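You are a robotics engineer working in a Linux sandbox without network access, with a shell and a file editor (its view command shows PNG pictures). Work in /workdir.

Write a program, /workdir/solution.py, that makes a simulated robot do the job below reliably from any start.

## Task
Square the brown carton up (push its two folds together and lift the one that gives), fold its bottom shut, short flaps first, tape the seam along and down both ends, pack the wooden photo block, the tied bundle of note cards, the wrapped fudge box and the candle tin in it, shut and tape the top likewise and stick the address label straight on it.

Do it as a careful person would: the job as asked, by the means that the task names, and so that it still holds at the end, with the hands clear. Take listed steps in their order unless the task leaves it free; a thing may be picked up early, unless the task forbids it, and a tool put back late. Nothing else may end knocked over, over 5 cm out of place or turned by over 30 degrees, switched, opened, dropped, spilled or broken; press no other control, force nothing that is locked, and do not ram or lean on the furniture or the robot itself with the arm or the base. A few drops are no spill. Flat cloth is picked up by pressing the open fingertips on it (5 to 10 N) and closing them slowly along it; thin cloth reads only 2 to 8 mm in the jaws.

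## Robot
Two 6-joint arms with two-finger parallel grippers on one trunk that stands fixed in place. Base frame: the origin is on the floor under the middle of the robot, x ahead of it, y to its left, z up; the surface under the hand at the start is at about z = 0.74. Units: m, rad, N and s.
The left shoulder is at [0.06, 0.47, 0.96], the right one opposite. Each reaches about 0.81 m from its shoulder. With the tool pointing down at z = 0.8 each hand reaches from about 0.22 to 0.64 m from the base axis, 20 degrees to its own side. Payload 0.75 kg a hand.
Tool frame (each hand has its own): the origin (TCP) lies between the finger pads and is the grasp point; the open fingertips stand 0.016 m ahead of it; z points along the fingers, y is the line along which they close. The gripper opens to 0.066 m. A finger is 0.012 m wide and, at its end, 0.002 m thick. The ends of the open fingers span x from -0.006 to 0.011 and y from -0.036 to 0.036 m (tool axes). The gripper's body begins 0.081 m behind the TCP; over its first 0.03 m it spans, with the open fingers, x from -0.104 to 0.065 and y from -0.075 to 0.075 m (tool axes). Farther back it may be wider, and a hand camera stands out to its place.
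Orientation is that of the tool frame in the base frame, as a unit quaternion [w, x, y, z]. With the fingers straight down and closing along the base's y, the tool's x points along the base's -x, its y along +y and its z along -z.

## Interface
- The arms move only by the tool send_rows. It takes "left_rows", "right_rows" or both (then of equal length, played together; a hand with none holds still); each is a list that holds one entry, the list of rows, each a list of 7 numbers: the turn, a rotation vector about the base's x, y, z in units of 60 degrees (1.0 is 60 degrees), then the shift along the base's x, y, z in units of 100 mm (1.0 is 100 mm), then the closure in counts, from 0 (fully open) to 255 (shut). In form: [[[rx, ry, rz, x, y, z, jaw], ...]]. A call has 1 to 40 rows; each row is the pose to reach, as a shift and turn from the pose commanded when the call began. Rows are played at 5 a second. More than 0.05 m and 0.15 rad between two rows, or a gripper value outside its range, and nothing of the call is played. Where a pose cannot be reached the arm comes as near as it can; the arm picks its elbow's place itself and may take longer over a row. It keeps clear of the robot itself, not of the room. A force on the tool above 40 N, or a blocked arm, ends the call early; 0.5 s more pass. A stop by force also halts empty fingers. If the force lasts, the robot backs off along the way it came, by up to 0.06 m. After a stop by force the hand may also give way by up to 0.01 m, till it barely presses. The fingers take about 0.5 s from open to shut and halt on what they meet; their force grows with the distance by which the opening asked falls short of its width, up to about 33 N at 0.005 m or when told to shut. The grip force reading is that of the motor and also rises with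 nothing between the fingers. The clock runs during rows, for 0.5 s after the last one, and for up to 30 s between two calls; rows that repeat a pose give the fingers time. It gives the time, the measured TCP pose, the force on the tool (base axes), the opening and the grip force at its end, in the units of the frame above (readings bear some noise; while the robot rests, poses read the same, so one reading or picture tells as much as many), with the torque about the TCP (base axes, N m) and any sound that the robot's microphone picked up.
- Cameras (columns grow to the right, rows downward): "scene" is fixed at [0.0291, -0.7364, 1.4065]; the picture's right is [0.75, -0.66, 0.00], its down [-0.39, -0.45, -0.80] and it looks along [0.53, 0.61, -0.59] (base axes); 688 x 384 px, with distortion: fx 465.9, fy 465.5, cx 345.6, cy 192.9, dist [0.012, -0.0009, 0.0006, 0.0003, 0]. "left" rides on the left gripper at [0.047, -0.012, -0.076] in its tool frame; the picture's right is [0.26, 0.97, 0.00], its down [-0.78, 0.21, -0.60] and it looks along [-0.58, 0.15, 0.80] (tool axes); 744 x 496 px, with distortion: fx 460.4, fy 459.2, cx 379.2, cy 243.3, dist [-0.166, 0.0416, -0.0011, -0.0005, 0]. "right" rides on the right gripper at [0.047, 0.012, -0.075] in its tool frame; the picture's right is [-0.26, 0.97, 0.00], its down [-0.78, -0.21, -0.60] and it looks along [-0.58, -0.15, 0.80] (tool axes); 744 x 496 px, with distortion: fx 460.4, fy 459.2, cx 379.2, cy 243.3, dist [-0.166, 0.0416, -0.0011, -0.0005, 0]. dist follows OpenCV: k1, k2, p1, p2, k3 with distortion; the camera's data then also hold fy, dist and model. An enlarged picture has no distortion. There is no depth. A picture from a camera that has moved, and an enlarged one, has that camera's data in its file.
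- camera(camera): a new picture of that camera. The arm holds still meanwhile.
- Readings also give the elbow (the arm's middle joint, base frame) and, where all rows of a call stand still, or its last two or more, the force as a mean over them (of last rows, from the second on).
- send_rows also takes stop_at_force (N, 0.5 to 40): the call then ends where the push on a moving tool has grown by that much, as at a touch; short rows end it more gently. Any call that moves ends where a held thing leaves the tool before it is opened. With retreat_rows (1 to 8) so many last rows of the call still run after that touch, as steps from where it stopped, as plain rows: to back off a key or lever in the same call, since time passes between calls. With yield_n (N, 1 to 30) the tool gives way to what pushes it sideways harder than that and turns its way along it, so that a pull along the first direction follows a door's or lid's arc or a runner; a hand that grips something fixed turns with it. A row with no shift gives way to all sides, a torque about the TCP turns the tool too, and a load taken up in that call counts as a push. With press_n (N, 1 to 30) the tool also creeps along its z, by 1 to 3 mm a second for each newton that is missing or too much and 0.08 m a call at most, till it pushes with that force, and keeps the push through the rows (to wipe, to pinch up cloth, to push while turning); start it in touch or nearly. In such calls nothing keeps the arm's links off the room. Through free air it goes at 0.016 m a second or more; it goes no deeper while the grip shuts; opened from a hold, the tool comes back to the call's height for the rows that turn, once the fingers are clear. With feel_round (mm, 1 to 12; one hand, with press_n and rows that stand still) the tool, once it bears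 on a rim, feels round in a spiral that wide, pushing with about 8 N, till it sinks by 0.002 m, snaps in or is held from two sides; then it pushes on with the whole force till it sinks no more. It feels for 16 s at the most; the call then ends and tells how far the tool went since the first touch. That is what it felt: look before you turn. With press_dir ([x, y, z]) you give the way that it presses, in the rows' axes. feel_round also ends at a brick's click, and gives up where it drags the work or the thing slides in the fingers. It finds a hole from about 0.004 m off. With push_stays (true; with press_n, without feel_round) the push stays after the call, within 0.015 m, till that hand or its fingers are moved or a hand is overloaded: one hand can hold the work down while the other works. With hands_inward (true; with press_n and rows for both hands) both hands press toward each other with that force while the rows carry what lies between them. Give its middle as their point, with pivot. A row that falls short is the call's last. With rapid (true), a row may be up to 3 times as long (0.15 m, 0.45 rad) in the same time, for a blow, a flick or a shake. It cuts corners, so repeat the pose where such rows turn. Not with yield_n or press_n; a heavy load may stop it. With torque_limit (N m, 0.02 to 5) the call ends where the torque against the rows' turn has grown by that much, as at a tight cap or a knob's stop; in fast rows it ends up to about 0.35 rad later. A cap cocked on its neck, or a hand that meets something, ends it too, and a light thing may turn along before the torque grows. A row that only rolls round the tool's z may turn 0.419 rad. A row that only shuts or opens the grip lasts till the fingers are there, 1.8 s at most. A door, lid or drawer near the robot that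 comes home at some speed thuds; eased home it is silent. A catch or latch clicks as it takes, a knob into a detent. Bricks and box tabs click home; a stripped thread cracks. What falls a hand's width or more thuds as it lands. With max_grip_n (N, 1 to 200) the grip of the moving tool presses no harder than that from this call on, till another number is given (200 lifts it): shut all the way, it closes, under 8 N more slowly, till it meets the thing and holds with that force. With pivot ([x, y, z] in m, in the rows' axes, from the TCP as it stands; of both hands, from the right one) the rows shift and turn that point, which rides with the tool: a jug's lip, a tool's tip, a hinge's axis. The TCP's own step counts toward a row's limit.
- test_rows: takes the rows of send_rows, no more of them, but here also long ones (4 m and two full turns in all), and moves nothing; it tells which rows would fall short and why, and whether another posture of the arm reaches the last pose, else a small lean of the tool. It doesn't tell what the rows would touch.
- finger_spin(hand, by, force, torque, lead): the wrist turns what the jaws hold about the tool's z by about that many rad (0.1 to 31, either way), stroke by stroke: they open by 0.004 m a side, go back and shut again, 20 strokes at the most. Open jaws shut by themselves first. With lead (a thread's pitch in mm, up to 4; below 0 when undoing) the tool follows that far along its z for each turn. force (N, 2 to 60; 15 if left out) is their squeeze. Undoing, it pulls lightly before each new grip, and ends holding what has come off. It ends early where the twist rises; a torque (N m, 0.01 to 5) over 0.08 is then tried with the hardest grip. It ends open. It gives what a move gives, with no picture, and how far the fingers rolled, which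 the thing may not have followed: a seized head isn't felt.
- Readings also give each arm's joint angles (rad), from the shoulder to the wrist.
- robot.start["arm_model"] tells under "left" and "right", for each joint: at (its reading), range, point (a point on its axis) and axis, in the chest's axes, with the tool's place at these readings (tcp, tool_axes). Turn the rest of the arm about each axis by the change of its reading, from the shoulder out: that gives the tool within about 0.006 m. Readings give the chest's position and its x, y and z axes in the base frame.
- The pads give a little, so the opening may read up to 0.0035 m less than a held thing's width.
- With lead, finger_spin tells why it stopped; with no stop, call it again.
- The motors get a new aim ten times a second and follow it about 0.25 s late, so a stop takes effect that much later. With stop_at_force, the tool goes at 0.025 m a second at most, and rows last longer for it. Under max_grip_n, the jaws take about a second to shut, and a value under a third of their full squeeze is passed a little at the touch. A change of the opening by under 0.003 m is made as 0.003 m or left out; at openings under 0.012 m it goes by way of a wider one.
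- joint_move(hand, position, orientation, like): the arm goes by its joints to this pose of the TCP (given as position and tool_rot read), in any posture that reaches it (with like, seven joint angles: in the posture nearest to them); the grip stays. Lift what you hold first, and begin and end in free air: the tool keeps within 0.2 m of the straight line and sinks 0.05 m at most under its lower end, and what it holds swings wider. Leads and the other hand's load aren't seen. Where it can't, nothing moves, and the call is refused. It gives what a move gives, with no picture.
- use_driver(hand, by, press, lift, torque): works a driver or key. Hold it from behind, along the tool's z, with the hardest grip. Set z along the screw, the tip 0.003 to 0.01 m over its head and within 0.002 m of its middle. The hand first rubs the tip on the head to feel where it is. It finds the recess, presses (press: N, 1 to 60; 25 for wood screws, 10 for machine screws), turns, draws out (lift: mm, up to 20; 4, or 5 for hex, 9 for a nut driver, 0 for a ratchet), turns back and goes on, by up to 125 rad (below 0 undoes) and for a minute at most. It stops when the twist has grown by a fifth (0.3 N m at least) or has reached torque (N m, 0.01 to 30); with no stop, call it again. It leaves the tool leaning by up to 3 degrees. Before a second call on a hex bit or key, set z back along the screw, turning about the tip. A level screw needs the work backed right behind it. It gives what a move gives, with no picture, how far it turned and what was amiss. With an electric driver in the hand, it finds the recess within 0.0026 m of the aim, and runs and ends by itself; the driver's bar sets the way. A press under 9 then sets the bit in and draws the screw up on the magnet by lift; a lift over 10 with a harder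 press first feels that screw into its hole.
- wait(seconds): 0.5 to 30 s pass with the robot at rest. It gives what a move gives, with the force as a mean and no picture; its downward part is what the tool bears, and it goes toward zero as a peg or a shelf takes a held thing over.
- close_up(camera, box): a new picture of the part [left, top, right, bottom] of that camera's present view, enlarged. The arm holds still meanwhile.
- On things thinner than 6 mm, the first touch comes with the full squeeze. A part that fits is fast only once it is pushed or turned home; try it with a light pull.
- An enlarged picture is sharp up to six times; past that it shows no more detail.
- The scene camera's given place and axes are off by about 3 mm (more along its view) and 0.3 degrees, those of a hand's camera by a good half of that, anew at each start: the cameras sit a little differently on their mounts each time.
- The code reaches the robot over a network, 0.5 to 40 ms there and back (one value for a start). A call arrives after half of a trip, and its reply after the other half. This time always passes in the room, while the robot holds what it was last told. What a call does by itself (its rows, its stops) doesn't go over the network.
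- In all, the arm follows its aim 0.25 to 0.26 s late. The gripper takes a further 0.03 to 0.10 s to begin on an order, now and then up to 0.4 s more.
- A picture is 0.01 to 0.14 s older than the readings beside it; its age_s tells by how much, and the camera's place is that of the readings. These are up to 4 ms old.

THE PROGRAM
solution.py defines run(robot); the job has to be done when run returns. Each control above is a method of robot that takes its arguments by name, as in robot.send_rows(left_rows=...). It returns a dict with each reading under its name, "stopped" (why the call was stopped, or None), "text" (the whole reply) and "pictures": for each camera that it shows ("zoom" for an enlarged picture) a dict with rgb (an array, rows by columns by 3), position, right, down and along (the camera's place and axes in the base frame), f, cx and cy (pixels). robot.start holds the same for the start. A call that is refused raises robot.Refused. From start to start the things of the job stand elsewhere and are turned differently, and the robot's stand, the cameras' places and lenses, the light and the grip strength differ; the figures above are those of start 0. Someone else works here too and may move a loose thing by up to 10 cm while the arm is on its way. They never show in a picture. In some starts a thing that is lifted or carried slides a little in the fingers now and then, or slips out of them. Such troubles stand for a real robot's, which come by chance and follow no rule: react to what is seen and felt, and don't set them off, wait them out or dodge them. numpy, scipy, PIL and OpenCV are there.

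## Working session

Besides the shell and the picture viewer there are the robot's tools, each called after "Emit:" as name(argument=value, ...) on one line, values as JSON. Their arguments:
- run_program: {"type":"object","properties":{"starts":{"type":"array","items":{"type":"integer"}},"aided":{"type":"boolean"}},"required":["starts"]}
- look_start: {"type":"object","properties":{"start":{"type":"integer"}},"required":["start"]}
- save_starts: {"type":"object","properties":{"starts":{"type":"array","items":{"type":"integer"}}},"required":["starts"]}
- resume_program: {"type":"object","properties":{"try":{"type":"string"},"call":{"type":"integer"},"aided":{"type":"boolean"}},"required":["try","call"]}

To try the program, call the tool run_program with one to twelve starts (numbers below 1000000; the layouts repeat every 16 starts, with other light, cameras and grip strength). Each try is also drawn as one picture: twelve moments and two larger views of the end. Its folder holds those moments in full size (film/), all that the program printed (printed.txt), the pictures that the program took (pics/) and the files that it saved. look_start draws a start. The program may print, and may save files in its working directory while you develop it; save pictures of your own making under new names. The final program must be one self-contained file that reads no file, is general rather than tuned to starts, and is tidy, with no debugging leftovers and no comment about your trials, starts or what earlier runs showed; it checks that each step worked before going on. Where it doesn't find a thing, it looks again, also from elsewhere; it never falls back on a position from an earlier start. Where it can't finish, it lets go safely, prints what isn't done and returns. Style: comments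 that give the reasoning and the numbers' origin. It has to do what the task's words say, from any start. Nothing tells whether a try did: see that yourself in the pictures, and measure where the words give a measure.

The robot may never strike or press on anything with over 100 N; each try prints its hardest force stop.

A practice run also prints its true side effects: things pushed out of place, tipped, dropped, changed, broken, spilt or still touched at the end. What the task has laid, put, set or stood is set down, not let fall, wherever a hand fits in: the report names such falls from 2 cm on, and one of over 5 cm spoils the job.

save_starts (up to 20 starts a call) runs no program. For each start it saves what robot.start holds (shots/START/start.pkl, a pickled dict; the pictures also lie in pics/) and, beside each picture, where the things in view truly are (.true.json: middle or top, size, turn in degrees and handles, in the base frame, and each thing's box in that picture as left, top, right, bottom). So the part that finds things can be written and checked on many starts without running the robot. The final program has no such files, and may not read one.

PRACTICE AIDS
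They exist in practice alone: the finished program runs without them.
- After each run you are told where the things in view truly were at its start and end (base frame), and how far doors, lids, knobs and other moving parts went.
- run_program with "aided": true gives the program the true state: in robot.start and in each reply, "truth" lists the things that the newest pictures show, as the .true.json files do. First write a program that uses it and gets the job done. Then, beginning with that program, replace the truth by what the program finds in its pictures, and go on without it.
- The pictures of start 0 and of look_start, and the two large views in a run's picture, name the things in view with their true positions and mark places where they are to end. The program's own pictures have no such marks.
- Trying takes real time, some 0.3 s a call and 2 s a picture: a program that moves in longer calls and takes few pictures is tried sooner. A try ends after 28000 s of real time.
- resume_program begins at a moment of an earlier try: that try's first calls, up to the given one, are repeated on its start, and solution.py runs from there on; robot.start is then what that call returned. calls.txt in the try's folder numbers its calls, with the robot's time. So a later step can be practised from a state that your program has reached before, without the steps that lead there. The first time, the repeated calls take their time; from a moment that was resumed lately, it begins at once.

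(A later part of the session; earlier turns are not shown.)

```bash
cd /workdir; cat src/f_sight.py src/g_things.py
```

```text
# Colours as steps from the table's grey in the plane (log R/G, log B/G), where light and shadow look alike:
# the step's direction and spread in degrees, and the lengths at which it begins to count, counts fully, is too long.
PAINTS = {"card": (-57, 14, 0.10, 0.22, 0.8), "mint": (-147, 28, 0.03, 0.10, 0.5), "pink": (15, 25, 0.06, 0.16, 0.7),
          "purple": (62, 20, 0.08, 0.30, 1.6), "photo": (-96, 16, 0.08, 0.30, 2.0), "red": (-4, 16, 0.25, 0.60, 2.5),
          "orange": (-66, 16, 0.55, 0.85, 2.5), "slate": (120, 30, 0.015, 0.05, 0.25)}


def sample(image, uv, fill=0.0):
    """The image's values at the pixels uv."""
    flat = np.clip(uv, -9, 9999).astype(np.float32).reshape(-1, 2)
    rows = np.resize(flat, (len(flat) // 500 + 1, 500, 2))  # remap takes no side over 32767
    out = cv2.remap(image, rows, None, cv2.INTER_LINEAR, borderValue=(fill,) * 3)
    return out.reshape((-1,) + image.shape[2:])[:len(flat)].reshape(uv.shape[:-1] + image.shape[2:])


class Picture:
    """A view made ready for searching. `grey` is the table's colour in that camera, `hidden_by` what is in the way."""

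    def __init__(self, view, grey=(0, 0), hidden_by=()):
        self.view, self.eye, self.hidden_by = view, view.T[:3, 3], list(hidden_by)
        self.image = cv2.GaussianBlur(view.rgb.astype(np.float32), (0, 0), 0.8)
        free = ~finger_mask(view, 8) if view.arm else np.ones((view.h, view.w), bool)
        self.free = cv2.erode(free.astype(np.float32), np.ones((5, 5)), borderValue=0)
        log = np.log(cv2.GaussianBlur(self.image, (0, 0), 1.0) + 4)
        self.light = log[..., 1] - np.median(log[..., 1][free])
        self.chroma = log[..., ::2] - log[..., 1:2] - np.float32(grey)
        self.paints = {}

    def paint(self, name):
        """How much each pixel looks like that paint, 0 to 1."""
        if name not in self.paints:
            length = np.linalg.norm(self.chroma, axis=2)
            if name == "light":
                like = np.clip((self.light + 1.4) / 1.7, 0, 1)
            elif name == "edge":
                layers = np.dstack([self.light, 1.5 * self.chroma])
                slope = np.linalg.norm(np.dstack(np.gradient(layers, axis=(0, 1))), axis=2)
                like = cv2.GaussianBlur(np.clip(slope / 0.05 - 0.4, 0, 1), (0, 0), 1.5)
            else:
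                way, spread, some, full, most = PAINTS[name]
                off = wrap(np.arctan2(self.chroma[..., 1], self.chroma[..., 0]) / DEG - way, 360) / spread
                like = np.exp(-off ** 4 / 2) * np.interp(length, (some, full, most, most * 1.2), (0, 1, 1, 0))
            self.paints[name] = like.astype(np.float32)
        return self.paints[name]

    def pixels(self, points):
        """Where the points show, and whether they do."""
        uv = self.view.project(points)
        seen = (sample(self.free, uv) > 0.99) & ((points - self.eye) @ self.view.T[:3, 2] > 0.03)
        for solid in self.hidden_by:
            seen &= ~solid.hides(self.eye, points.reshape(-1, 3)).reshape(seen.shape)
        return uv, seen

    def contrast(self, ends, reach):
        """For pieces of line in the picture: their normals, and the edge strength at offsets along these."""
        along = ends[:, 1] - ends[:, 0]
        normal = np.c_[-along[:, 1], along[:, 0]] / (np.linalg.norm(along, axis=1, keepdims=True) + 1e-9)
        offsets = np.arange(-reach - 1, reach + 1.01, 0.5)
        points = ends[:, :1] + along[:, None] * np.linspace(0.1, 0.9, 7)[:, None]
        uv = points[:, :, None] + normal[:, None, None] * offsets[:, None]
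        # Averaging along the piece wipes out grain and print. Steps count relative to the brightness, so that
        # they are the same in a shadow; a step in colour counts more, as no shadow makes one.
        rgb = sample(self.image, uv).mean(1)
        step = (rgb[:, 4:] - rgb[:, :-4]) / (rgb[:, 4:] + rgb[:, :-4] + 24) * 2
        grey = step.mean(2)
        strength = np.sqrt(grey ** 2 + 4 * ((step - grey[..., None]) ** 2).sum(2))
        return normal, offsets[2:-2], strength * (sample(self.free, uv[:, 3, 2:-2]) > 0.99)


def table_grey(views):
    """The table's colour in these views of one camera: the commonest nearly grey colour at its level."""
    spots = np.stack(np.meshgrid(np.arange(0.3, 0.6, 0.004), np.arange(-0.6, 0.15, 0.004), [TABLE]), -1).reshape(-1, 3)
    colours = []
    for view in views:
        picture = Picture(view)
        uv, seen = picture.pixels(spots)
        colours.append(sample(picture.chroma, uv[seen])[sample(picture.light, uv[seen]) > -0.3])
    counts, r, b = np.histogram2d(*np.concatenate(colours).T, bins=(60, 40), range=((-0.3, 0.3), (-0.22, 0.18)))
    i, j = np.unravel_index(cv2.GaussianBlur(counts, (0, 0), 1.5).argmax(), counts.shape)
    return vec(r[i], b[j]) + 0.005


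def colour_match(pictures, spots, places):
    """For each place (x, y, yaw): how well the spots, a list of (paint, weight, points), look as they should."""
    score = np.zeros(len(places))
    for paint, weight, p in spots:
        points = spread_out(p, places)
        like, count = np.zeros(points.shape[:2]), np.zeros(points.shape[:2])
        for picture in pictures:
            uv, seen = picture.pixels(points)
            like += sample(picture.paint(paint), uv) * seen
            count += seen
        score += weight * like.sum(1) / (count.sum(1) + 0.15 * len(p))  # a place that is barely seen scores little
    return score


def search(pictures, spots, low, high, step):
    """The place between `low` and `high` with the best colour match, on finer and finer grids."""
    low, high, step = vec(*low), vec(*high), vec(*step)
    for _ in range(3):
        axes = [np.linspace(a, b, math.ceil((b - a) / d - 1e-6) + 1) for a, b, d in zip(low, high, step)]
        places = np.stack(np.meshgrid(*axes), -1).reshape(-1, 3)
        score = np.concatenate([colour_match(pictures, spots, places[i:i + 3000]) for i in range(0, len(places), 3000)])
        best = places[score.argmax()]
        low, high, step = best - step * (high > low), best + step * (high > low), step / 2.5
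    return best


def edge_misses(picture, variants, width, only=None, step=0.012):
    """Compare the edges of variants[0], a list of solids, with the picture, out to about `width` (m) beside them.

    Gives for each piece of edge in sight: how far off the picture shows it (pixels), how clearly (0 to 1), the
    width in pixels, and how far it moves in each of the other variants.
    """
    parts = variants[0]
    own = [part.edges(picture.eye, step)[:None if only is None or k in only else 0] / part.half
           for k, part in enumerate(parts)]
    index = np.repeat(np.arange(len(parts)), [len(e) for e in own])
    ends = np.array([np.concatenate([apply(q.T, e * q.half) for q, e in zip(v, own)]) for v in variants])
    uv, seen = picture.pixels(ends[0])
    middle = ends[0].mean(1)
    keep = seen.all(1) & (np.linalg.norm(uv[:, 1] - uv[:, 0], axis=1) > 3)
    for k, part in enumerate(parts):
        keep &= (index == k) | ~part.grown(-0.0005).hides(picture.eye, middle)
    if not keep.any():
        return np.zeros(0), np.zeros(0), np.zeros(0), np.zeros((0, len(variants) - 1))
    sigma = np.maximum(width * picture.view.K[0, 0] / np.linalg.norm(middle[keep] - picture.eye, axis=1), 1.2)
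    normal, offsets, strength = picture.contrast(uv[keep], math.ceil(min(2.5 * sigma.max(), 60)))
    peak = (strength >= np.roll(strength, 1, 1)) & (strength >= np.roll(strength, -1, 1))
    peak[:, [0, -1]] = False
    merit = peak * strength ** 2 / (strength ** 2 + 0.12 ** 2) * np.exp(-(offsets / sigma[:, None]) ** 2 / 2)
    rows, at = np.arange(len(merit)), np.clip(merit.argmax(1), 1, len(offsets) - 2)
    a, b, c = (strength[rows, at + k] for k in (-1, 0, 1))
    miss = offsets[at] + np.clip(0.25 * (c - a) / np.maximum(2 * b - a - c, 1e-6), -0.25, 0.25)
    moved = picture.view.project(ends[:, keep].mean(2))
    return miss, merit[rows, at], sigma, ((moved[1:] - moved[0]) * normal).sum(2).T


def edge_marks(pictures, parts, width, only=None):
    """For each piece of the parts' edges in sight, how clearly the pictures show it: 0 to 1."""
    return np.minimum(np.concatenate([edge_misses(picture, [parts], width, only)[1] for picture in pictures]) / 0.4, 1)


class Fit:
    """Fits the edges of model(p), a list of solids, to pictures, starting at a guess for p with this spread.

    The band in which edges are looked for shrinks from `reach` to about a pixel.
    """

    def __init__(self, pictures, model, guess, spread, reach=0.006):
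        guess, spread = np.array(guess, float), np.array(spread, float)
        self.p = guess.copy()
        for width in np.r_[np.geomspace(reach, 0.0012, 7), 0.0012]:
            variants = [model(self.p)] + [model(self.p + 1e-4 * e) for e in np.eye(len(guess))]
            H, g = np.diag(spread ** -2), (guess - self.p) / spread ** 2
            for picture in pictures:
                miss, merit, sigma, J = edge_misses(picture, variants, width)
                weighted = J.T * merit / sigma ** 2 / 1e-4
                H, g = H + weighted @ J / 1e-4, g + weighted @ miss
            self.p = self.p + np.linalg.solve(H, g)
        self.doubt = np.sqrt(np.diag(np.linalg.inv(H)))
        marks = edge_marks(pictures, model(self.p), 0.0012)
        self.support = marks.sum() / (len(marks) + 3)  # the share of the edges that show; little if few are in sight


def patch(x0, x1, y0, y1, z, n=5, m=5):
    """An even grid of points on a level rectangle."""
    return np.array([(x, y, z) for x in np.linspace(x0, x1, n) for y in np.linspace(y0, y1, m)])


def ring(x, y, radius, z, n=16):
    return np.array([vec(x, y, z) + radius * heading(a) for a in np.arange(n) * 2 * math.pi / n])


def outline(a, b, z, n=6):
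    """Points round a level rectangle with the half sizes a and b."""
    return np.array([p for s in (-1, 1) for t in np.linspace(-1, 1, 2 * n + 1)[1::2]
                     for p in ((s * a, t * b, z), (t * a, s * b, z))])


class Thing:
    """Something rigid on the table. `parts` and `spots` are in its own axes, with the origin on the table."""

    def __init__(self, name, parts, spots, yaws, grid, least, details=(), clutter=()):
        self.name, self.parts, self.spots, self.yaws, self.grid = name, parts, spots, yaws, grid
        self.least = least  # the edge support and the colour score from which it counts as seen
        self.details = list(details)  # spots that are worth a test only near the thing
        self.clutter = list(clutter)  # parts that stand in the way but show no clean edges
        self.place = None  # x, y, yaw; None while it isn't known to lie on the table
        self.fallen = False  # it has slipped from the fingers, and its place is only a guess

    @property
    def T(self):
        return on_table(*self.place)

    @property
    def solids(self):
        return put(self.parts + self.clutter, self.T)

    def moved(self, T):
        """The same thing in another posture or at another level."""
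        other = copy.copy(self)
        other.parts, other.clutter = put(self.parts, T), put(self.clutter, T)
        other.spots, other.details = ([(paint, weight, apply(T, p)) for paint, weight, p in spots]
                                      for spots in (self.spots, self.details))
        return other

    def check(self, pictures, place, reach=0.006):
        """Whether the pictures show the thing at about this place; if so, its exact place is noted."""
        turn = 0.1 if self.yaws[1] > self.yaws[0] else 1e-4
        fit = Fit(pictures, lambda p: put(self.parts, on_table(*p)), place, (0.01, 0.01, turn), reach)
        return self.accept(fit, colour_match(pictures, self.spots, fit.p[None])[0])

    def accept(self, fit, colour):
        seen = fit.support > self.least[0] and colour > self.least[1]
        if seen:
            self.place = fit.p
        return seen

    def find(self, pictures, low, high):
        """The same for anywhere between two corners."""
        step, turn = self.grid
        place = search(pictures, self.spots, (*low, self.yaws[0]), (*high, self.yaws[1]), (step, step, turn))
        if self.details:
            place = search(pictures, self.spots + self.details, (*place[:2] - 0.02, self.yaws[0]),
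                           (*place[:2] + 0.02, self.yaws[1]), (0.004, 0.004, 9 * DEG))
        return self.check(pictures, place, step / 4)


class Ware(Thing):
    """A thing to pack; its x runs across its narrow side. Without a length it is round."""

    def __init__(self, name, width, length, height, paint, least):
        self.width, self.height, self.round = width, height, length is None
        self.grip_level = height - (0.012 if height < 0.03 else 0.014)
        a, b = width / 2, (length or width) / 2
        self.bay = block(-a - 0.018, a + 0.018, -0.015, 0.015, 0, height)  # with the room that the fingers need
        if self.round:
            part, yaws, details = drum(0, 0, a, 0, height), (0, 0), [("edge", 1, ring(0, 0, a, height))]
            spots = [(paint, 1, ring(0, 0, 0.65 * a, height, 10)), (paint, -0.5, ring(0, 0, a + 0.012, height, 10))]
        else:
            part, yaws = block(-a, a, -b, b, 0, height), (-90 * DEG, 90 * DEG)
            spots = [(paint, 1, patch(-0.6 * a, 0.6 * a, -0.7 * b, 0.7 * b, height, 2, 4)),
                     (paint, -0.5, outline(a + 0.012, b + 0.012, height, 2))]
            details = [("edge", 1.5, outline(a, b, height)), ("edge", -0.7, outline(a + 0.009, b + 0.009, height / 2))]
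        super().__init__(name, [part], spots, yaws, (0.012, 60 * DEG), (0.55, least), details)


def wares():
    """In the order of packing. Only a part of the photo is of one colour."""
    return [Ware("photo block", 0.054, 0.076, 0.024, "photo", 0.04), Ware("note cards", 0.052, 0.074, 0.020, "mint", 0.3),
            Ware("fudge box", 0.050, 0.068, 0.034, "pink", 0.3), Ware("candle tin", 0.052, None, 0.035, "purple", 0.3)]


def flat_carton():
    """Its x runs from the left fold to the right one; the bottom flaps lie toward -y, the robot's side."""
    spots = [("card", 1, np.r_[outline(0.155, 0.105, 0.006, 4), patch(-0.08, 0.08, -0.04, 0.04, 0.006, 2, 2)]),
             ("card", -1, outline(0.185, 0.133, 0.004, 4))]
    parts = [block(-0.171, 0.171, -0.048, 0.048, 0, 0.007), block(-0.169, 0.169, -0.119, 0.119, 0, 0.0069)]
    return Thing("flat carton", parts, spots, (-140 * DEG, -40 * DEG), (0.025, 12 * DEG), (0.38, 0.6))


GUN_AXIS = 0.029  # height of the lying gun's middle plane


def tape_gun():
    """The origin is under the roller, x points from the handle to the roller, y to the side of the tape roll."""
    parts = [block(-0.294, -0.167, 0.021, 0.042, 0.012, 0.046), drum(-0.1055, 0.060, 0.054, 0.005, 0.054),
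             drum(0, 0, 0.012, 0.004, 0.054)]
    spots = [("red", 1, ring(-0.1055, 0.060, 0.025, 0.055, 8)), ("orange", 1, ring(-0.1055, 0.060, 0.046, 0.054, 10)),
             ("red", 1, patch(-0.285, -0.175, 0.028, 0.035, 0.046, 6, 2)),
             ("red", -0.5, patch(-0.285, -0.175, 0.0, 0.063, 0.03, 4, 2))]
    return Thing("tape gun", parts, spots, (-60 * DEG, 60 * DEG), (0.016, 10 * DEG), (0.55, 1.8),
                 clutter=[block(-0.18, 0.0, 0.0, 0.06, 0, 0.054)])


LABEL_LEVEL = 0.075


def address_label():
    """The label on its feeder; x runs along it, from the end that stands out."""
    z = LABEL_LEVEL
    rim = np.r_[patch(-0.01, 0.075, -0.049, 0.049, z, 5, 2), patch(0.072, 0.072, -0.03, 0.03, z, 1, 4)]
    inner = patch(-0.045, 0.045, -0.03, 0.03, z, 5, 3)
    spots = [("light", 1, inner), ("light", -1, rim), ("slate", 1, rim), ("slate", -0.5, inner)]
    details = [("edge", 1, outline(0.057, 0.038, z)), ("light", 1, outline(0.054, 0.035, z))]
    return Thing("address label", [block(-0.057, 0.057, -0.038, 0.038, z - 0.0004, z)], spots, (-60 * DEG, 60 * DEG),
                 (0.012, 12 * DEG), (0.52, 0.6), details, [block(-0.034, 0.086, -0.06, 0.06, 0, z - 0.001)])


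def straight_edge(pictures, low, high, span, across):
    """Find a long straight edge at the table's level that crosses the axis `across` (0 or 1) between low and high.

    Gives where it crosses, in the middle of the span.
    """
    places, along = np.arange(low, high, 0.002), np.linspace(*span, 14)
    slopes = np.arange(-4, 4.1, 0.5) * DEG
    points = np.zeros((len(slopes), len(places), len(along), 3)) + TABLE
    points[..., across] = places[:, None] + slopes[:, None, None] * (along - along.mean())
    points[..., 1 - across] = along
    step, count = 0, 0
    for picture in pictures:
        (a, seen_a), (b, seen_b) = (picture.pixels(points + s * 0.003 * np.eye(3)[across]) for s in (-1, 1))
        seen = seen_a & seen_b & (sample(picture.paint("card"), b if across == 0 else a) < 0.3)
        step = step + np.clip(sample(picture.light, b) - sample(picture.light, a), -0.25, 0.25) * seen
        count = count + seen
    score = step.sum(2) / (count.sum(2) + 10) * (1 if across == 0 else -1)
    return places[np.unravel_index(score.argmax(), score.shape)[1]], score.max() / 0.25


CARD = 0.0035  # the card's thickness
LONG, WIDE = 0.1 + CARD / 2, 0.07 + CARD / 2  # from the box's middle to the middle planes of its walls
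FLAP = 0.07
FOOT = block(-LONG, LONG, -WIDE, WIDE, 0, 0.01)
RIM_BOTTOM_UP, RIM_UPRIGHT = 0.167, 0.098  # height of the long flaps' creases; the short ones' lie 4 mm lower


class Box:
    """The squared carton, standing. Its x runs along the seam, toward the robot's right."""

    name = "box"

    def __init__(self, place, rim, flaps=(0, 0, 0, 0)):
        self.place, self.rim = vec(*place), rim
        self.taped = False
        self.corner = 90 * DEG  # angle from the long walls to the short ones
        self.flaps = vec(*flaps) * DEG  # inward angles of the upper flaps at -x, +x (short) and -y, +y (long)

    @property
    def T(self):
        return on_table(*self.place)

    @property
    def top(self):
        return self.rim + CARD / 2

    @property
    def to_fold(self):
        """The angle from its x to the diagonal through the two edges that were the flat carton's folds."""
        return math.atan2(WIDE * math.sin(self.corner), LONG + WIDE * math.cos(self.corner))

    @property
    def state(self):
        return np.r_[self.place, self.corner, self.flaps]

    @property
    def parts(self):
        return self.model(np.r_[0, 0, 0, self.state[3:]], 0)

    @property
    def solids(self):
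        return self.model(self.state)

    def model(self, p, level=TABLE):
        """The four walls, then their flaps. Taped shut, it is one block and the tape, which is 0.048 m wide."""
        if self.taped:
            u, v = LONG + CARD / 2, WIDE + CARD / 2
            parts = [block(-u, u, -v, v, 0, self.top), block(-u, u, -0.024, 0.024, self.top - 0.06, self.top)]
            return put(parts, pose((p[0], p[1], level), rot_z(p[2])))
        u, v = X * LONG, heading(p[3]) * WIDE
        walls, flaps = [], []
        for middle, along, hinge, angle in zip((-u, u, -v, v), (-v, v, u, -u), self.rim - vec(4, 4, 0, 0) / 1e3, p[4:]):
            F = pose((p[0], p[1], level), rot_z(p[2])) @ pose(middle + Z * hinge, rot_z(math.atan2(along[1], along[0])))
            half = np.linalg.norm(along)
            walls.append(block(-half, half, -CARD / 2, CARD / 2, -hinge, 0).moved(F))
            flaps.append(block(CARD - half, half - CARD, -CARD / 2, CARD / 2, 0, FLAP).moved(F @ pose(R=rot_x(-angle))))
        return walls + flaps

    def fit(self, pictures, within, loose):
        """The best fit up to `within` from where the box is thought to be; the flaps in `loose` may stand anyhow."""
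        spread = np.r_[0.01, 0.01, 0.1, 0.1, [0.15 if k in loose else 0.05 for k in range(4)]]
        spots = [("card", 1, np.concatenate([part.grown(-0.004).skin(0.05)[::2] for part in self.parts]))]
        span = vec(within, within, 0.15 + 3 * within)
        place = search(pictures, spots, self.place - span, self.place + span, (0.014, 0.014, 0.12))
        guesses = [self.state, np.r_[place, self.state[3:]]]
        if within > 0.05:  # then it may also be turned, or out of square about a diagonal that stays
            guesses += [guesses[1] + np.r_[0, 0, turn - 0.4 * shear, shear, 0, 0, 0, 0] for turn in (-0.5, -0.25, 0, 0.25, 0.5)
                        for shear in ([0] if self.taped else [-0.6, -0.3, 0, 0.3])]
        fits = [Fit(pictures, self.model, guess, spread, 0.008) for guess in guesses]
        state = max(fits, key=lambda fit: fit.support).p
        for k in () if self.taped else loose:
            tries = [np.r_[state[:4 + k], a, state[5 + k:]] for a in np.arange(-90, 111, 4) * DEG]
            # Print and other creases give any angle marks of about 0.5, so only what lies above that counts.
            state = max(tries, key=lambda p: (edge_marks(pictures, self.model(p), 0.0025, [4 + k]) - 0.6).sum() -
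                        abs(p[4 + k] - self.flaps[k]))
        return max(fits + [Fit(pictures, self.model, state, spread, 0.004)], key=lambda fit: fit.support)

    def find(self, pictures, within, loose=()):
        """Whether the box shows; if so, its state is noted. With loose flaps, the tape may have failed to hold them."""
        fit = self.fit(pictures, within, loose)
        if self.taped and loose:
            sprung = Box(self.place, self.rim, (90, 90, 50, 50)).fit(pictures, within, loose)
            if sprung.support > fit.support and sprung.p[6:].min() < 75 * DEG:
                fit, self.taped = sprung, False
        return self.accept(fit)

    def accept(self, fit):
        seen = fit.support > 0.58
        if seen:
            self.place, self.corner, self.flaps = fit.p[:3], fit.p[3], fit.p[4:]
        return seen
```

```bash
cd /workdir; cat src/h_bench.py src/i_carry.py
```

```text
GAP = 0.025  # what a travelling arm keeps clear: for the tracking error, cut corners and the models' roughness
EASE = 0.15  # rad from the joint limits; the command lies up to 0.1 rad beyond the pose under a push
TRUNK = [block(-0.23, 0.18, -0.62, 0.62, 0.6, 0.82), block(-0.25, -0.12, -0.06, 0.06, 0, 1.6)]  # the arms' deck, the mast

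Hand = collections.namedtuple("Hand", "arm T width flip", defaults=(SHUT, False))


def gate(flip):
    """Joint angles high up, ahead of the shoulder, at which the wrist can change the way it is bent."""
    return vec(0, -0.4, 1.7, 0, -0.35 if flip else 0.35, 0)


class Sweep:
    """The room that a step takes with these hands and solids, and how well the arms reach their poses."""

    def __init__(self, hands, solids=()):
        self.hands, self.solids = list(hands), list(solids)

    def __add__(self, other):
        return Sweep(self.hands + other.hands, self.solids + other.solids)

    def points(self):
        return np.concatenate([h.arm.skin(h.arm.chain.ik(h.T, h.flip), h.width) for h in self.hands] +
                              [solid.skin(0.025) for solid in self.solids])

    @property
    def low(self):
        """The points at which a ware would be in the way; the tallest is 0.035 m high."""
        return self.points[self.points[:, 2] < TABLE + 0.047]

    def merit(self, solids, gap=GAP, ease=EASE):
        """1 with reach and room to spare, below 0 without."""
        merit = 1.0
        for h in self.hands:
            merit = min(merit, h.arm.ease(h.T, h.flip) / ease)
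            if merit < 0:
                return merit
        return min(merit, clearance(self.points, solids, gap) / gap)


def choose(options, merit, what):
    """Of the pairs (cost, option), the option whose merit exceeds its cost by most."""
    best, top = None, -math.inf
    for cost, option in sorted(options, key=lambda pair: pair[0]):
        if 1 - cost <= top:
            break
        value = merit(option)
        if value > 0 and value - cost > top:
            best, top = option, value - cost
    if best is None:
        raise NoRoom(f"there is no room or reach for {what}")
    return best


def shortest_way(arm, nodes, clear):
    """From the first of the joint angles `nodes` to the second. Only the legs of the best way so far are tested."""
    places = np.array([arm.chain.fk(q)[:3, 3] for q in nodes])
    cost = 0.1 + joint_gap(nodes[:, None], nodes) + 3 * np.linalg.norm(places[:, None] - places, axis=2)
    passed = set()
    for _ in range(600):
        toward = shortest_path(cost, indices=1, return_predecessors=True)[1]
        if toward[0] < 0:
            break
        way = [0]
        while way[-1] != 1:
            way.append(toward[way[-1]])
        for leg in zip(way, way[1:]):
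            if leg not in passed and not all(map(clear, joint_line(*nodes[list(leg)], 0.06))):
                cost[leg] = cost[leg[::-1]] = math.inf
                break
            passed.add(leg)
        else:
            return nodes[way[1:]]


class Bench(Rig):
    """The robot with what it knows of the table."""

    def __init__(self, robot):
        super().__init__(robot)
        self.wares, self.flat, self.gun, self.label = wares(), flat_carton(), tape_gun(), address_label()
        self.box = None
        self.front = self.edge = None  # x of the table's front edge, y of its left one
        self.table, self.backdrop = block(0.2, 1.2, -1.3, 0.5, 0.5, TABLE), []
        self.grey = {}  # the table's colour in each hand's camera
        self.spots = {}  # where the carton is to be for each step
        self.wanted = np.zeros((0, 3))  # low points that later steps will sweep

    def other(self, arm):
        return self.right if arm is self.left else self.left

    def solids(self, things):
        return [solid for thing in things if thing and thing.place is not None for solid in thing.solids]

    def fixtures(self, *but):
        """What has to stay where it is."""
        return TRUNK + self.backdrop + self.solids(t for t in (self.gun, self.label) if t not in but)

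    def things(self, *but):
        """All that stands on the table."""
        return self.fixtures(*but) + self.solids(t for t in self.wares + [self.flat, self.box] if t not in but)

    def room(self, arm):
        return self.things() + [self.table] + self.other(arm).solids + self.other(arm).cargo

    def route(self, arm, start, end):
        """Joint angles, from start (left out) to end, between which straight joint moves keep clear of the room."""
        solids, width = self.room(arm), max(arm.jaw, round(arm.width, 3))
        ends = [(arm.chain.fk(q), clearance(arm.skin(q, width), solids, GAP)) for q in (start, end)]

        def clear(q):
            # Where an end lies nearer than GAP to something, the way has only to gain room from there.
            p = arm.chain.fk(q)[:3, 3]
            need = min(GAP, *(room + gain * np.linalg.norm(p - T[:3, 3]) for T, room in ends)) - 0.003
            return clearance(arm.skin(q, width), solids, GAP) >= need

        vias = [arm.chain.ik(PARK[arm.side]), gate(start[4] < 0)]
        for gain, turns in ((0.15, [0]), (0.08, [90, 180, 270]), (0.03, [45, 135, 225, 315])):
            for q, (T, _) in zip((start, end), ends):
                back = unit((arm.chain.shoulder - T[:3, 3]) * vec(1, 1, 0))
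                ways = [far * rot_z(turn * DEG) @ back for turn in turns for far in (0.025, 0.08)]
                if turns == [0]:
                    ways += [0 * Z, -0.06 * T[:3, 2]]
                    vias += [q - vec(0, lift, 0, 0, 0, 0) for lift in (0.2, 0.5)]
                vias += [arm.chain.ik(shifted(T, Z * up + way), q[4] < 0) for up in (0.01, 0.04, 0.1, 0.2) for way in ways]
            nodes = [start, end] + [q for q in vias if arm.chain.margin(q) > 0.05 and q[4] * start[4] > 0 and clear(q)]
            way = shortest_way(arm, np.array(nodes), clear)
            if way is not None:
                return way
        raise NoRoom(f"the {arm.side} arm finds no free way")

    def travel(self, arm, T, flip=False, jaw=None):
        """Through free air to the pose T."""
        end = arm.chain.ik(T, flip)
        if end is None:
            raise Failed(f"the {arm.side} arm can't reach {np.round(T[:3, 3], 3)}")
        if flip != arm.flip:
            self.travel(arm, arm.chain.fk(gate(arm.flip)), arm.flip)
            self.jump(arm, gate(flip))
        for q in self.route(arm, arm.q_goal, end):
            self.swing(arm, arm.chain.fk(q))
        if jaw is not None and jaw != arm.jaw:
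            self.grip(arm, jaw)

    def park(self, *arms):
        for arm in arms or self.arms:
            if gap(arm.goal, PARK[arm.side])[0] > 0.01:
                self.travel(arm, PARK[arm.side], jaw=OPEN)

    def picture(self, arm, subject):
        """A picture from where the hand is, with all that may hide the subject."""
        return Picture(self.look(arm), self.grey[arm.side], self.other(arm).solids + self.things(subject)[len(TRUNK):])

    def view(self, arms, subject, target, way, distance):
        """A picture of the target from about this direction and distance, by the arm that does it best."""
        spokes = aim(way, X + Y)
        options = [(off / 90 + abs(far - 1) + abs(roll) / 900 + 0.2 * k, (arm, eye, roll * DEG))
                   for k, arm in enumerate(arms) for far in (1, 0.85, 1.2) for roll in range(-120, 121, 40)
                   for off in (0, 12, 25, 40) for turn in range(0, 360 if off else 1, 45)
                   for eye in [target + far * distance * spokes @ rot_z(turn * DEG) @ rot_y(off * DEG) @ Z]]
        rooms = {arm: self.room(arm) for arm in arms}
        near = target + ring(0, 0, 0.2 * distance, 0, 8)

        def merit(option):
            arm, eye, roll = option
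            hidden = np.any([solid.hides(eye, near) for solid in self.other(arm).solids], axis=0).mean()
            return Sweep([Hand(arm, eye_pose(arm, eye, target, roll), OPEN)]).merit(rooms[arm], 0.035) - hidden

        arm, eye, roll = choose(options, merit, f"a look at the {subject.name}")
        self.travel(arm, eye_pose(arm, eye, target, roll), jaw=OPEN)
        return self.picture(arm, subject)

    def nearer_first(self, point):
        return sorted((arm for arm in self.arms if not arm.thing),
                      key=lambda arm: np.linalg.norm(point - arm.chain.shoulder))

    def seek(self, thing):
        """Look for a thing that isn't where it was, from one new place after another."""
        middle, pictures = apply(thing.T, thing.parts[0].T[:3, 3]), []
        for k, aside in enumerate([(0, 0), (0, 0.1), (0, -0.1), (0.08, 0), (-0.08, 0)]):
            target = middle + vec(*aside, 0)
            pictures.append(self.view(self.nearer_first(target), thing, target, vec(-0.3, 3 * aside[1], 1), 0.36))
            reach = 0.14 + 0.04 * k
            if thing.find(pictures, thing.place[:2] - reach, thing.place[:2] + reach):
                return
        raise Failed(f"the {thing.name} can't be found")

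    def confirm(self, thing, *pictures):
        """Take the thing's exact place from the pictures. If it has moved, find it and have the step begin anew."""
        before = thing.T
        if not thing.check(pictures, thing.place):
            if not thing.find(pictures, thing.place[:2] - 0.05, thing.place[:2] + 0.05):
                self.seek(thing)
            raise Moved(f"the {thing.name} keeps moving")
        if gap(before, thing.T)[0] > 0.012:
            raise Moved(f"the {thing.name} keeps moving")

    def see_box(self, within=0.02, loose=(), arms=None):
        """Fit the box to a picture from either side, and to more if these don't show it."""
        box, pictures = self.box, []
        middle = apply(box.T, Z * box.rim)
        for k, way in enumerate([(-0.5, -0.5, 1), (-0.4, 0.6, 1), (-0.8, 0, 1), (0, 0, 1)]):
            able = arms or self.nearer_first(middle + 2 * Y * way[1])
            pictures.append(self.view(able, box, middle, vec(*way), 0.36 if k < 2 else 0.42))
            if k and box.find(pictures, within if k == 1 else 0.12, loose):
                return pictures
        raise Failed("the box can't be made out")

    def feel(self, arm, way, most=0.03):
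        """Go on in small steps until the fingers meet something: the tool then stays 3 mm behind its goal."""
        free = arm.lag @ way
        for _ in range(round(most / 0.0025)):
            self.shift(arm, 0.0025 * way)
            if free - arm.lag @ way > 0.003:
                return
        raise Failed(f"the {arm.side} hand doesn't meet what it feels for")

    def hold(self, arm, thing, grasp, load):
        """From now on the thing rides with the hand."""
        arm.carry(thing, grasp, load)
        arm.held_width, arm.taken_at, thing.place = arm.width, arm.goal, None

    def check(self, reply, moved):
        """Also watches the grips. What has slipped out is taken to lie under the hand, until it is seen again."""
        lost = []
        for arm in self.arms:
            left_it = f"{arm.side} hand): the held thing left" in reply["text"]
            if arm.thing and (left_it or arm.width < arm.held_width - 0.008):
                arm.thing.place, arm.thing.fallen = place_of(arm.pose @ inv(arm.grasp)), True
                lost.append(arm.thing.name)
                arm.carry()
        super().check(reply, moved)
        if lost:
            raise Failed(f"the {lost[0]} has slipped from the fingers")

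    def release(self, arm, jaw):
        arm.thing.place = place_of(arm.goal @ inv(arm.grasp))
        arm.carry()
        self.grip(arm, jaw, max_grip_n=200)

    def attempt(self, action, *args, tries=4):
        """Do an action that begins with a look, and do it again if it goes wrong."""
        why = None
        while True:
            try:
                if why:
                    self.recover(why)
                return action(self, *args)
            except Failed as trouble:
                why = trouble
                tries -= 0.4 if isinstance(why, Moved) else 1
                if tries <= 0 or isinstance(why, NoRoom):
                    raise

    def recover(self, why):
        """Get back to where any step can begin: nothing pushed, the hands empty, and all things' places known."""
        empty_hands(self)
        for ware in self.wares:
            if ware.fallen:
                find_fallen(self, ware)
        if self.gun.fallen:
            raise NoRoom("the tape gun has fallen")


# Camera places as for the calibration, in a row over the table.
SURVEY_EYES = {"left": [(0.36, 0.33, 1.17, 0), (0.36, 0.2, 1.17, 0), (0.36, 0.07, 1.17, 0)],
               "right": [(0.36, -0.12, 1.2, 0), (0.36, -0.3, 1.2, 10), (0.36, -0.48, 1.2, -20), (0.36, -0.64, 1.2, 0)]}


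def survey(bench):
    """Calibrate the arms and find the table and all the things."""
    slanted, steep = calibrate(bench), []
    for moved in ((0, 0, 0, 0), (-0.04, 0, -0.05, 20), (0.04, 0, -0.08, -20)):
        eyes = {side: np.add(places, moved) for side, places in SURVEY_EYES.items()}
        steep += tour(bench, eyes, lambda eye: vec(eye[0] + 0.05, eye[1], TABLE))
        bench.grey = {arm.side: table_grey([view for view in steep if view.arm is arm]) for arm in bench.arms}
        above, aside = ([Picture(view, bench.grey[view.arm.side]) for view in views] for views in (steep, slanted))
        missing = find_things(bench, above, above + aside)
        if not missing:
            return
    raise Failed(f"the {missing} can't be found")


def find_things(bench, above, around):
    """Returns the name of something that the pictures don't show, if there is any."""
    front, clear = straight_edge(above, 0.18, 0.36, (-0.55, 0.12), 0)
    edge, also = straight_edge(around, 0.05, 0.55, (front + 0.02, front + 0.35), 1)
    back, too = straight_edge(around, front + 0.3, front + 0.5, (edge - 0.68, edge - 0.38), 0)
    if min(clear, also, too) < 0.2:
        return "table's edge"
    # The leaflet, 0.42 m wide, stands on the line `back` and leans away by 36 degrees. Other things stand behind it.
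    leaflet = block(-0.012, 0.03, -0.25, 0.25, 0, 0.33).moved(pose((back, edge - 0.525, TABLE), rot_y(36 * DEG)))
    bench.front, bench.edge = front, edge
    bench.backdrop = [leaflet, block(back + 0.06, 1.2, -1.3, 0.6, TABLE, TABLE + 0.2)]
    areas = [(ware, above, (front, -0.25), (back, edge)) for ware in bench.wares]
    areas += [(bench.flat, above, (front + 0.05, -0.45), (back - 0.08, 0.05)),
              (bench.gun, above, (front + 0.22, -0.85), (back + 0.08, -0.28)),
              (bench.label, around, (front + 0.22, -0.2), (back + 0.04, edge - 0.05))]
    missing = [thing.name for thing, *area in areas if thing.place is None and not thing.find(*area)]
    return missing and missing[0]


def touch_table(bench):
    """The cameras leave the height open by some 4 mm; each hand feels the table to settle it."""
    for arm in bench.arms:
        side = 1 if arm is bench.left else -1
        options = [(abs(x - 0.38) + abs(y - side * 0.1) + lean / 100, hand_at((x, y, TABLE), 0, side * lean, closing))
                   for x in np.arange(bench.front + 0.03, 0.55, 0.02) for y in np.arange(-0.6, bench.edge - 0.03, 0.02)
                   for lean in (0, 12) for closing in (Y, side * X)]
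        T = choose(options, lambda T: Sweep([Hand(arm, T)]).merit(bench.things()), "feeling the table")
        bench.travel(arm, shifted(T, 0.05 * Z), jaw=SHUT)
        bench.go(arm, shifted(T, 0.013 * Z), step=0.012)
        bench.feel(arm, -Z)
        arm.chain.shoulder[2] += TABLE - arm.tip[2]
        arm.goal = arm.chain.fk(arm.q_goal)
        bench.shift(arm, 0.06 * Z)
        bench.park(arm)


PEEK = pose((0.045, 0, -0.1))  # from a grasp to where the camera sees the thing clear of the fingers


def grasps(ware):
    """Pairs (cost, tool pose in the ware's axes) for taking it across its narrow side, by its upper part."""
    return [(abs(lean) / 100 + abs(side) / 25, at_tip(Z * ware.grip_level, R))
            for turn in range(0, 360, 30 if ware.round else 180) for lean in range(-24, 25, 8) for side in (-7, 0, 7)
            for R in [rot_z(turn * DEG) @ aim(-Z, X) @ rot_y(lean * DEG) @ rot_x(side * DEG)]]


def grasp_merit(bench, arm, ware, T):
    """The fingers must keep off what is to stay in place, but may brush a loose neighbour."""
    sweep = Sweep(Hand(arm, P, ware.width + 0.012) for P in (T, shifted(T, 0.035 * Z), T @ PEEK))
    loose = bench.solids(t for t in bench.wares + [bench.flat] if t is not ware)
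    merit = sweep.merit([solid.grown(0.003) for solid in bench.fixtures()] + bench.solids([bench.box]), 0.012)
    return merit if merit <= 0 else min(merit, (clearance(sweep.points, loose) + 0.003) / 0.01)


def holds_on(bench, ware):
    """Each arm's best few ways to take a ware where it lies: pairs (cost, (arm, grasp))."""
    holds = []
    for arm in bench.arms:
        rated = [(cost, grasp_merit(bench, arm, ware, ware.T @ G), G) for cost, G in grasps(ware)]
        holds += sorted(((cost + 1 - merit, (arm, G)) for cost, merit, G in rated if merit > 0), key=lambda p: p[0])[:10]
    return holds


def pick_up(bench, arm, ware, G):
    bench.park(bench.other(arm))
    bench.travel(arm, ware.T @ G @ PEEK, jaw=OPEN)
    bench.confirm(ware, bench.picture(arm, ware))
    T = ware.T @ G
    bench.go(arm, shifted(T, 0.03 * Z), jaw=ware.width + 0.012)
    bench.settle(arm)
    bench.go(arm, T, step=0.01)
    if arm.lag[2] < 0.005:
        bench.grip(arm, SHUT, max_grip_n=12)  # 5 times the heaviest ware's need, and too little to dent a box
    if not -0.006 < arm.width - ware.width < 0.004:
        bench.grip(arm, ware.width + 0.012)
        bench.shift(arm, 0.05 * Z)
        raise Failed(f"the fingers miss the {ware.name}")
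    bench.hold(arm, ware, G, 0.08)
    bench.shift(arm, 0.03 * Z, step=0.015)


def put_down(bench, arm, T, on_top=False):
    """Lower the held ware to the tool pose T, let go and rise. Tells whether it got down, not onto another thing.

    It may have slid in the fingers by as much as they reach down its sides, and then lands that much earlier.
    """
    ware = arm.thing
    for height in (0.022, 0.011, 0):
        bench.go(arm, shifted(T, height * Z), step=0.012 if height else 0.005)
        if arm.lag[2] > 0.007:
            break
        if height:
            bench.settle(arm, tries=1)
    down = arm.pose[2, 3] - T[2, 3] < 0.016
    if not (down or on_top):
        bench.shift(arm, 0.03 * Z)
        raise Failed(f"the {ware.name} comes down on something")
    bench.release(arm, ware.width + 0.008)
    bench.shift(arm, 0.035 * Z, step=0.012)
    return down


def move_ware(bench, ware, places, use=lambda place: 1):
    """Take a ware to the best of the pairs (cost, place); use(place) tells how well a place serves."""
    options = [(a + b, (*hold, place)) for a, hold in holds_on(bench, ware) for b, place in places]

    def merit(option):
        arm, G, place = option
        value = 1.4 * grasp_merit(bench, arm, ware, on_table(*place) @ G) - 0.4  # here there is a choice, so no tight fit
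        return value if value <= 0 else min(value, use(place))

    arm, G, place = choose(options, merit, f"moving the {ware.name}")
    pick_up(bench, arm, ware, G)
    T = on_table(*place) @ G
    bench.travel(arm, shifted(T, 0.03 * Z))
    put_down(bench, arm, T)


def free_places(bench, ware, busy, cost):
    """The best places, by cost(places), for a ware: on the table, off the points `busy` and with room for fingers."""
    places = np.stack(np.meshgrid(np.arange(bench.front + 0.03, 0.62, 0.012), np.arange(-0.3, bench.edge - 0.03, 0.012),
                                  np.arange(0, 180, 45) * DEG), -1).reshape(-1, 3)
    body, bays = (spread_out(part.skin(0.02), places) for part in (ware.parts[0], ware.bay))

    def room(points, solids):
        flat = points.reshape(-1, 3)
        return np.min([solid.distance(flat) for solid in solids], axis=0).reshape(len(places), -1).min(1)

    def off(points):
        return cKDTree(np.r_[points[:, :2], [[9, 9]]]).query(body[..., :2])[0].min(1)

    others = [other for other in bench.wares if other is not ware and other.place is not None]
    loose = bench.solids(others + [bench.flat, bench.box])
    inside = np.minimum(body[..., 0].min(1) - bench.front, bench.edge - body[..., 1].max(1))
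    free = (inside > 0.008) & (off(busy) > 0.016) & (room(body, loose) > 0.008) & (room(body, bench.fixtures()) > 0.02)
    hemmed = room(body, [other.bay.moved(other.T) for other in others] + TRUNK) < 0
    costs = cost(places) + 0.3 * (off(bench.wanted) < 0.02) + 0.3 * (room(bays, loose) < 0) + 0.3 * hemmed
    best = np.flatnonzero(free)[np.argsort(costs[free])]
    # Neighbouring places are alike, so beyond the first few only every fifth is kept.
    return [(costs[i], places[i]) for i in np.r_[best[:20], best[20:300:5]]]


def move_aside(bench, ware, busy):
    """Off the points `busy`, and to the left where there is room."""
    if clearance(busy, ware.solids) < 0.01:
        move_ware(bench, ware, free_places(bench, ware, busy, lambda p: 0.5 * (bench.edge - p[:, 1])))


def clear_table(bench):
    """The wares are easiest to get at while the carton lies flat, so they go now where no step will meet them."""
    for ware in sorted(bench.wares, key=lambda ware: -ware.place[1]):
        with contextlib.suppress(NoRoom):
            bench.attempt(move_aside, ware, bench.wanted)


def make_room(bench, sweep):
    """Move the wares that are in the way of a step aside."""
    for _ in range(10):
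        blocking = [ware for ware in bench.wares if ware.place is not None and clearance(sweep.low, ware.solids) < 0.01]
        if not blocking:
            return
        costs = {ware: min([cost for cost, _ in holds_on(bench, ware)], default=9) for ware in blocking}
        bench.attempt(move_aside, min(blocking, key=lambda ware: costs[ware] - 3 * ware.place[1]), sweep.low)
    raise Failed("the wares stay in the way")


def plan_shove(bench, thing, place, holds):
    """Plan to slide a thing to a place with one of the holds: pairs (cost, hands in the thing's axes).

    Gives the hands and the stations on the way, and clears that way.
    """
    A, B = thing.T, on_table(*place)
    aside = [shifted(A, d) for d in (0.04 * Y, -0.04 * Y, -0.04 * X)]
    vias = [[], [pose(B[:3, 3], A[:3, :3])], [pose(A[:3, 3], B[:3, :3])]] + [[via] for via in aside]

    def sweep(option):
        hands, stations = option
        way = [A] + [F for a, b in zip([A] + stations, stations) for F in line(a, b, 0.03, 0.15)]
        return (Sweep(hand._replace(T=F @ shifted(hand.T, 0.045 * Z) @ pose(-0.03 * Z)) for F in (A, B) for hand in hands) +
                Sweep((hand._replace(T=F @ hand.T) for F in way for hand in hands),
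                      (part.moved(F) for F in way[1:] for part in thing.parts)))

    fixtures = [solid.grown(-0.004) for solid in bench.fixtures()]  # the carton may lie right beside them at first
    options = [(cost + 0.05 * len(via), (hands, via + [B])) for cost, hands in holds for via in vias]
    option = choose(options, lambda option: sweep(option).merit(fixtures, 0.015), f"moving the {thing.name}")
    make_room(bench, sweep(option))
    return option


def shove(bench, thing, hands, stations):
    """The hands have hold of the thing; take it through the stations. Their pushes turn with it."""
    way = [F for a, b in zip([thing.T] + stations, stations) for F in line(a, b, 0.012, 0.06)]
    bench.play({hand.arm: [F @ hand.T for F in way] for hand in hands},
               pushes={hand.arm: [(F @ inv(thing.T))[:3, :3] @ hand.arm.push for F in way] for hand in hands})
    bench.settle(*(hand.arm for hand in hands), within=0.004, tries=1)
    thing.place = place_of(way[-1])


def is_at(thing, place, slack=1.0):
    distance, angle = gap(thing.T, on_table(*place))
    return distance < 0.012 * slack and angle < 5 * DEG * slack
```

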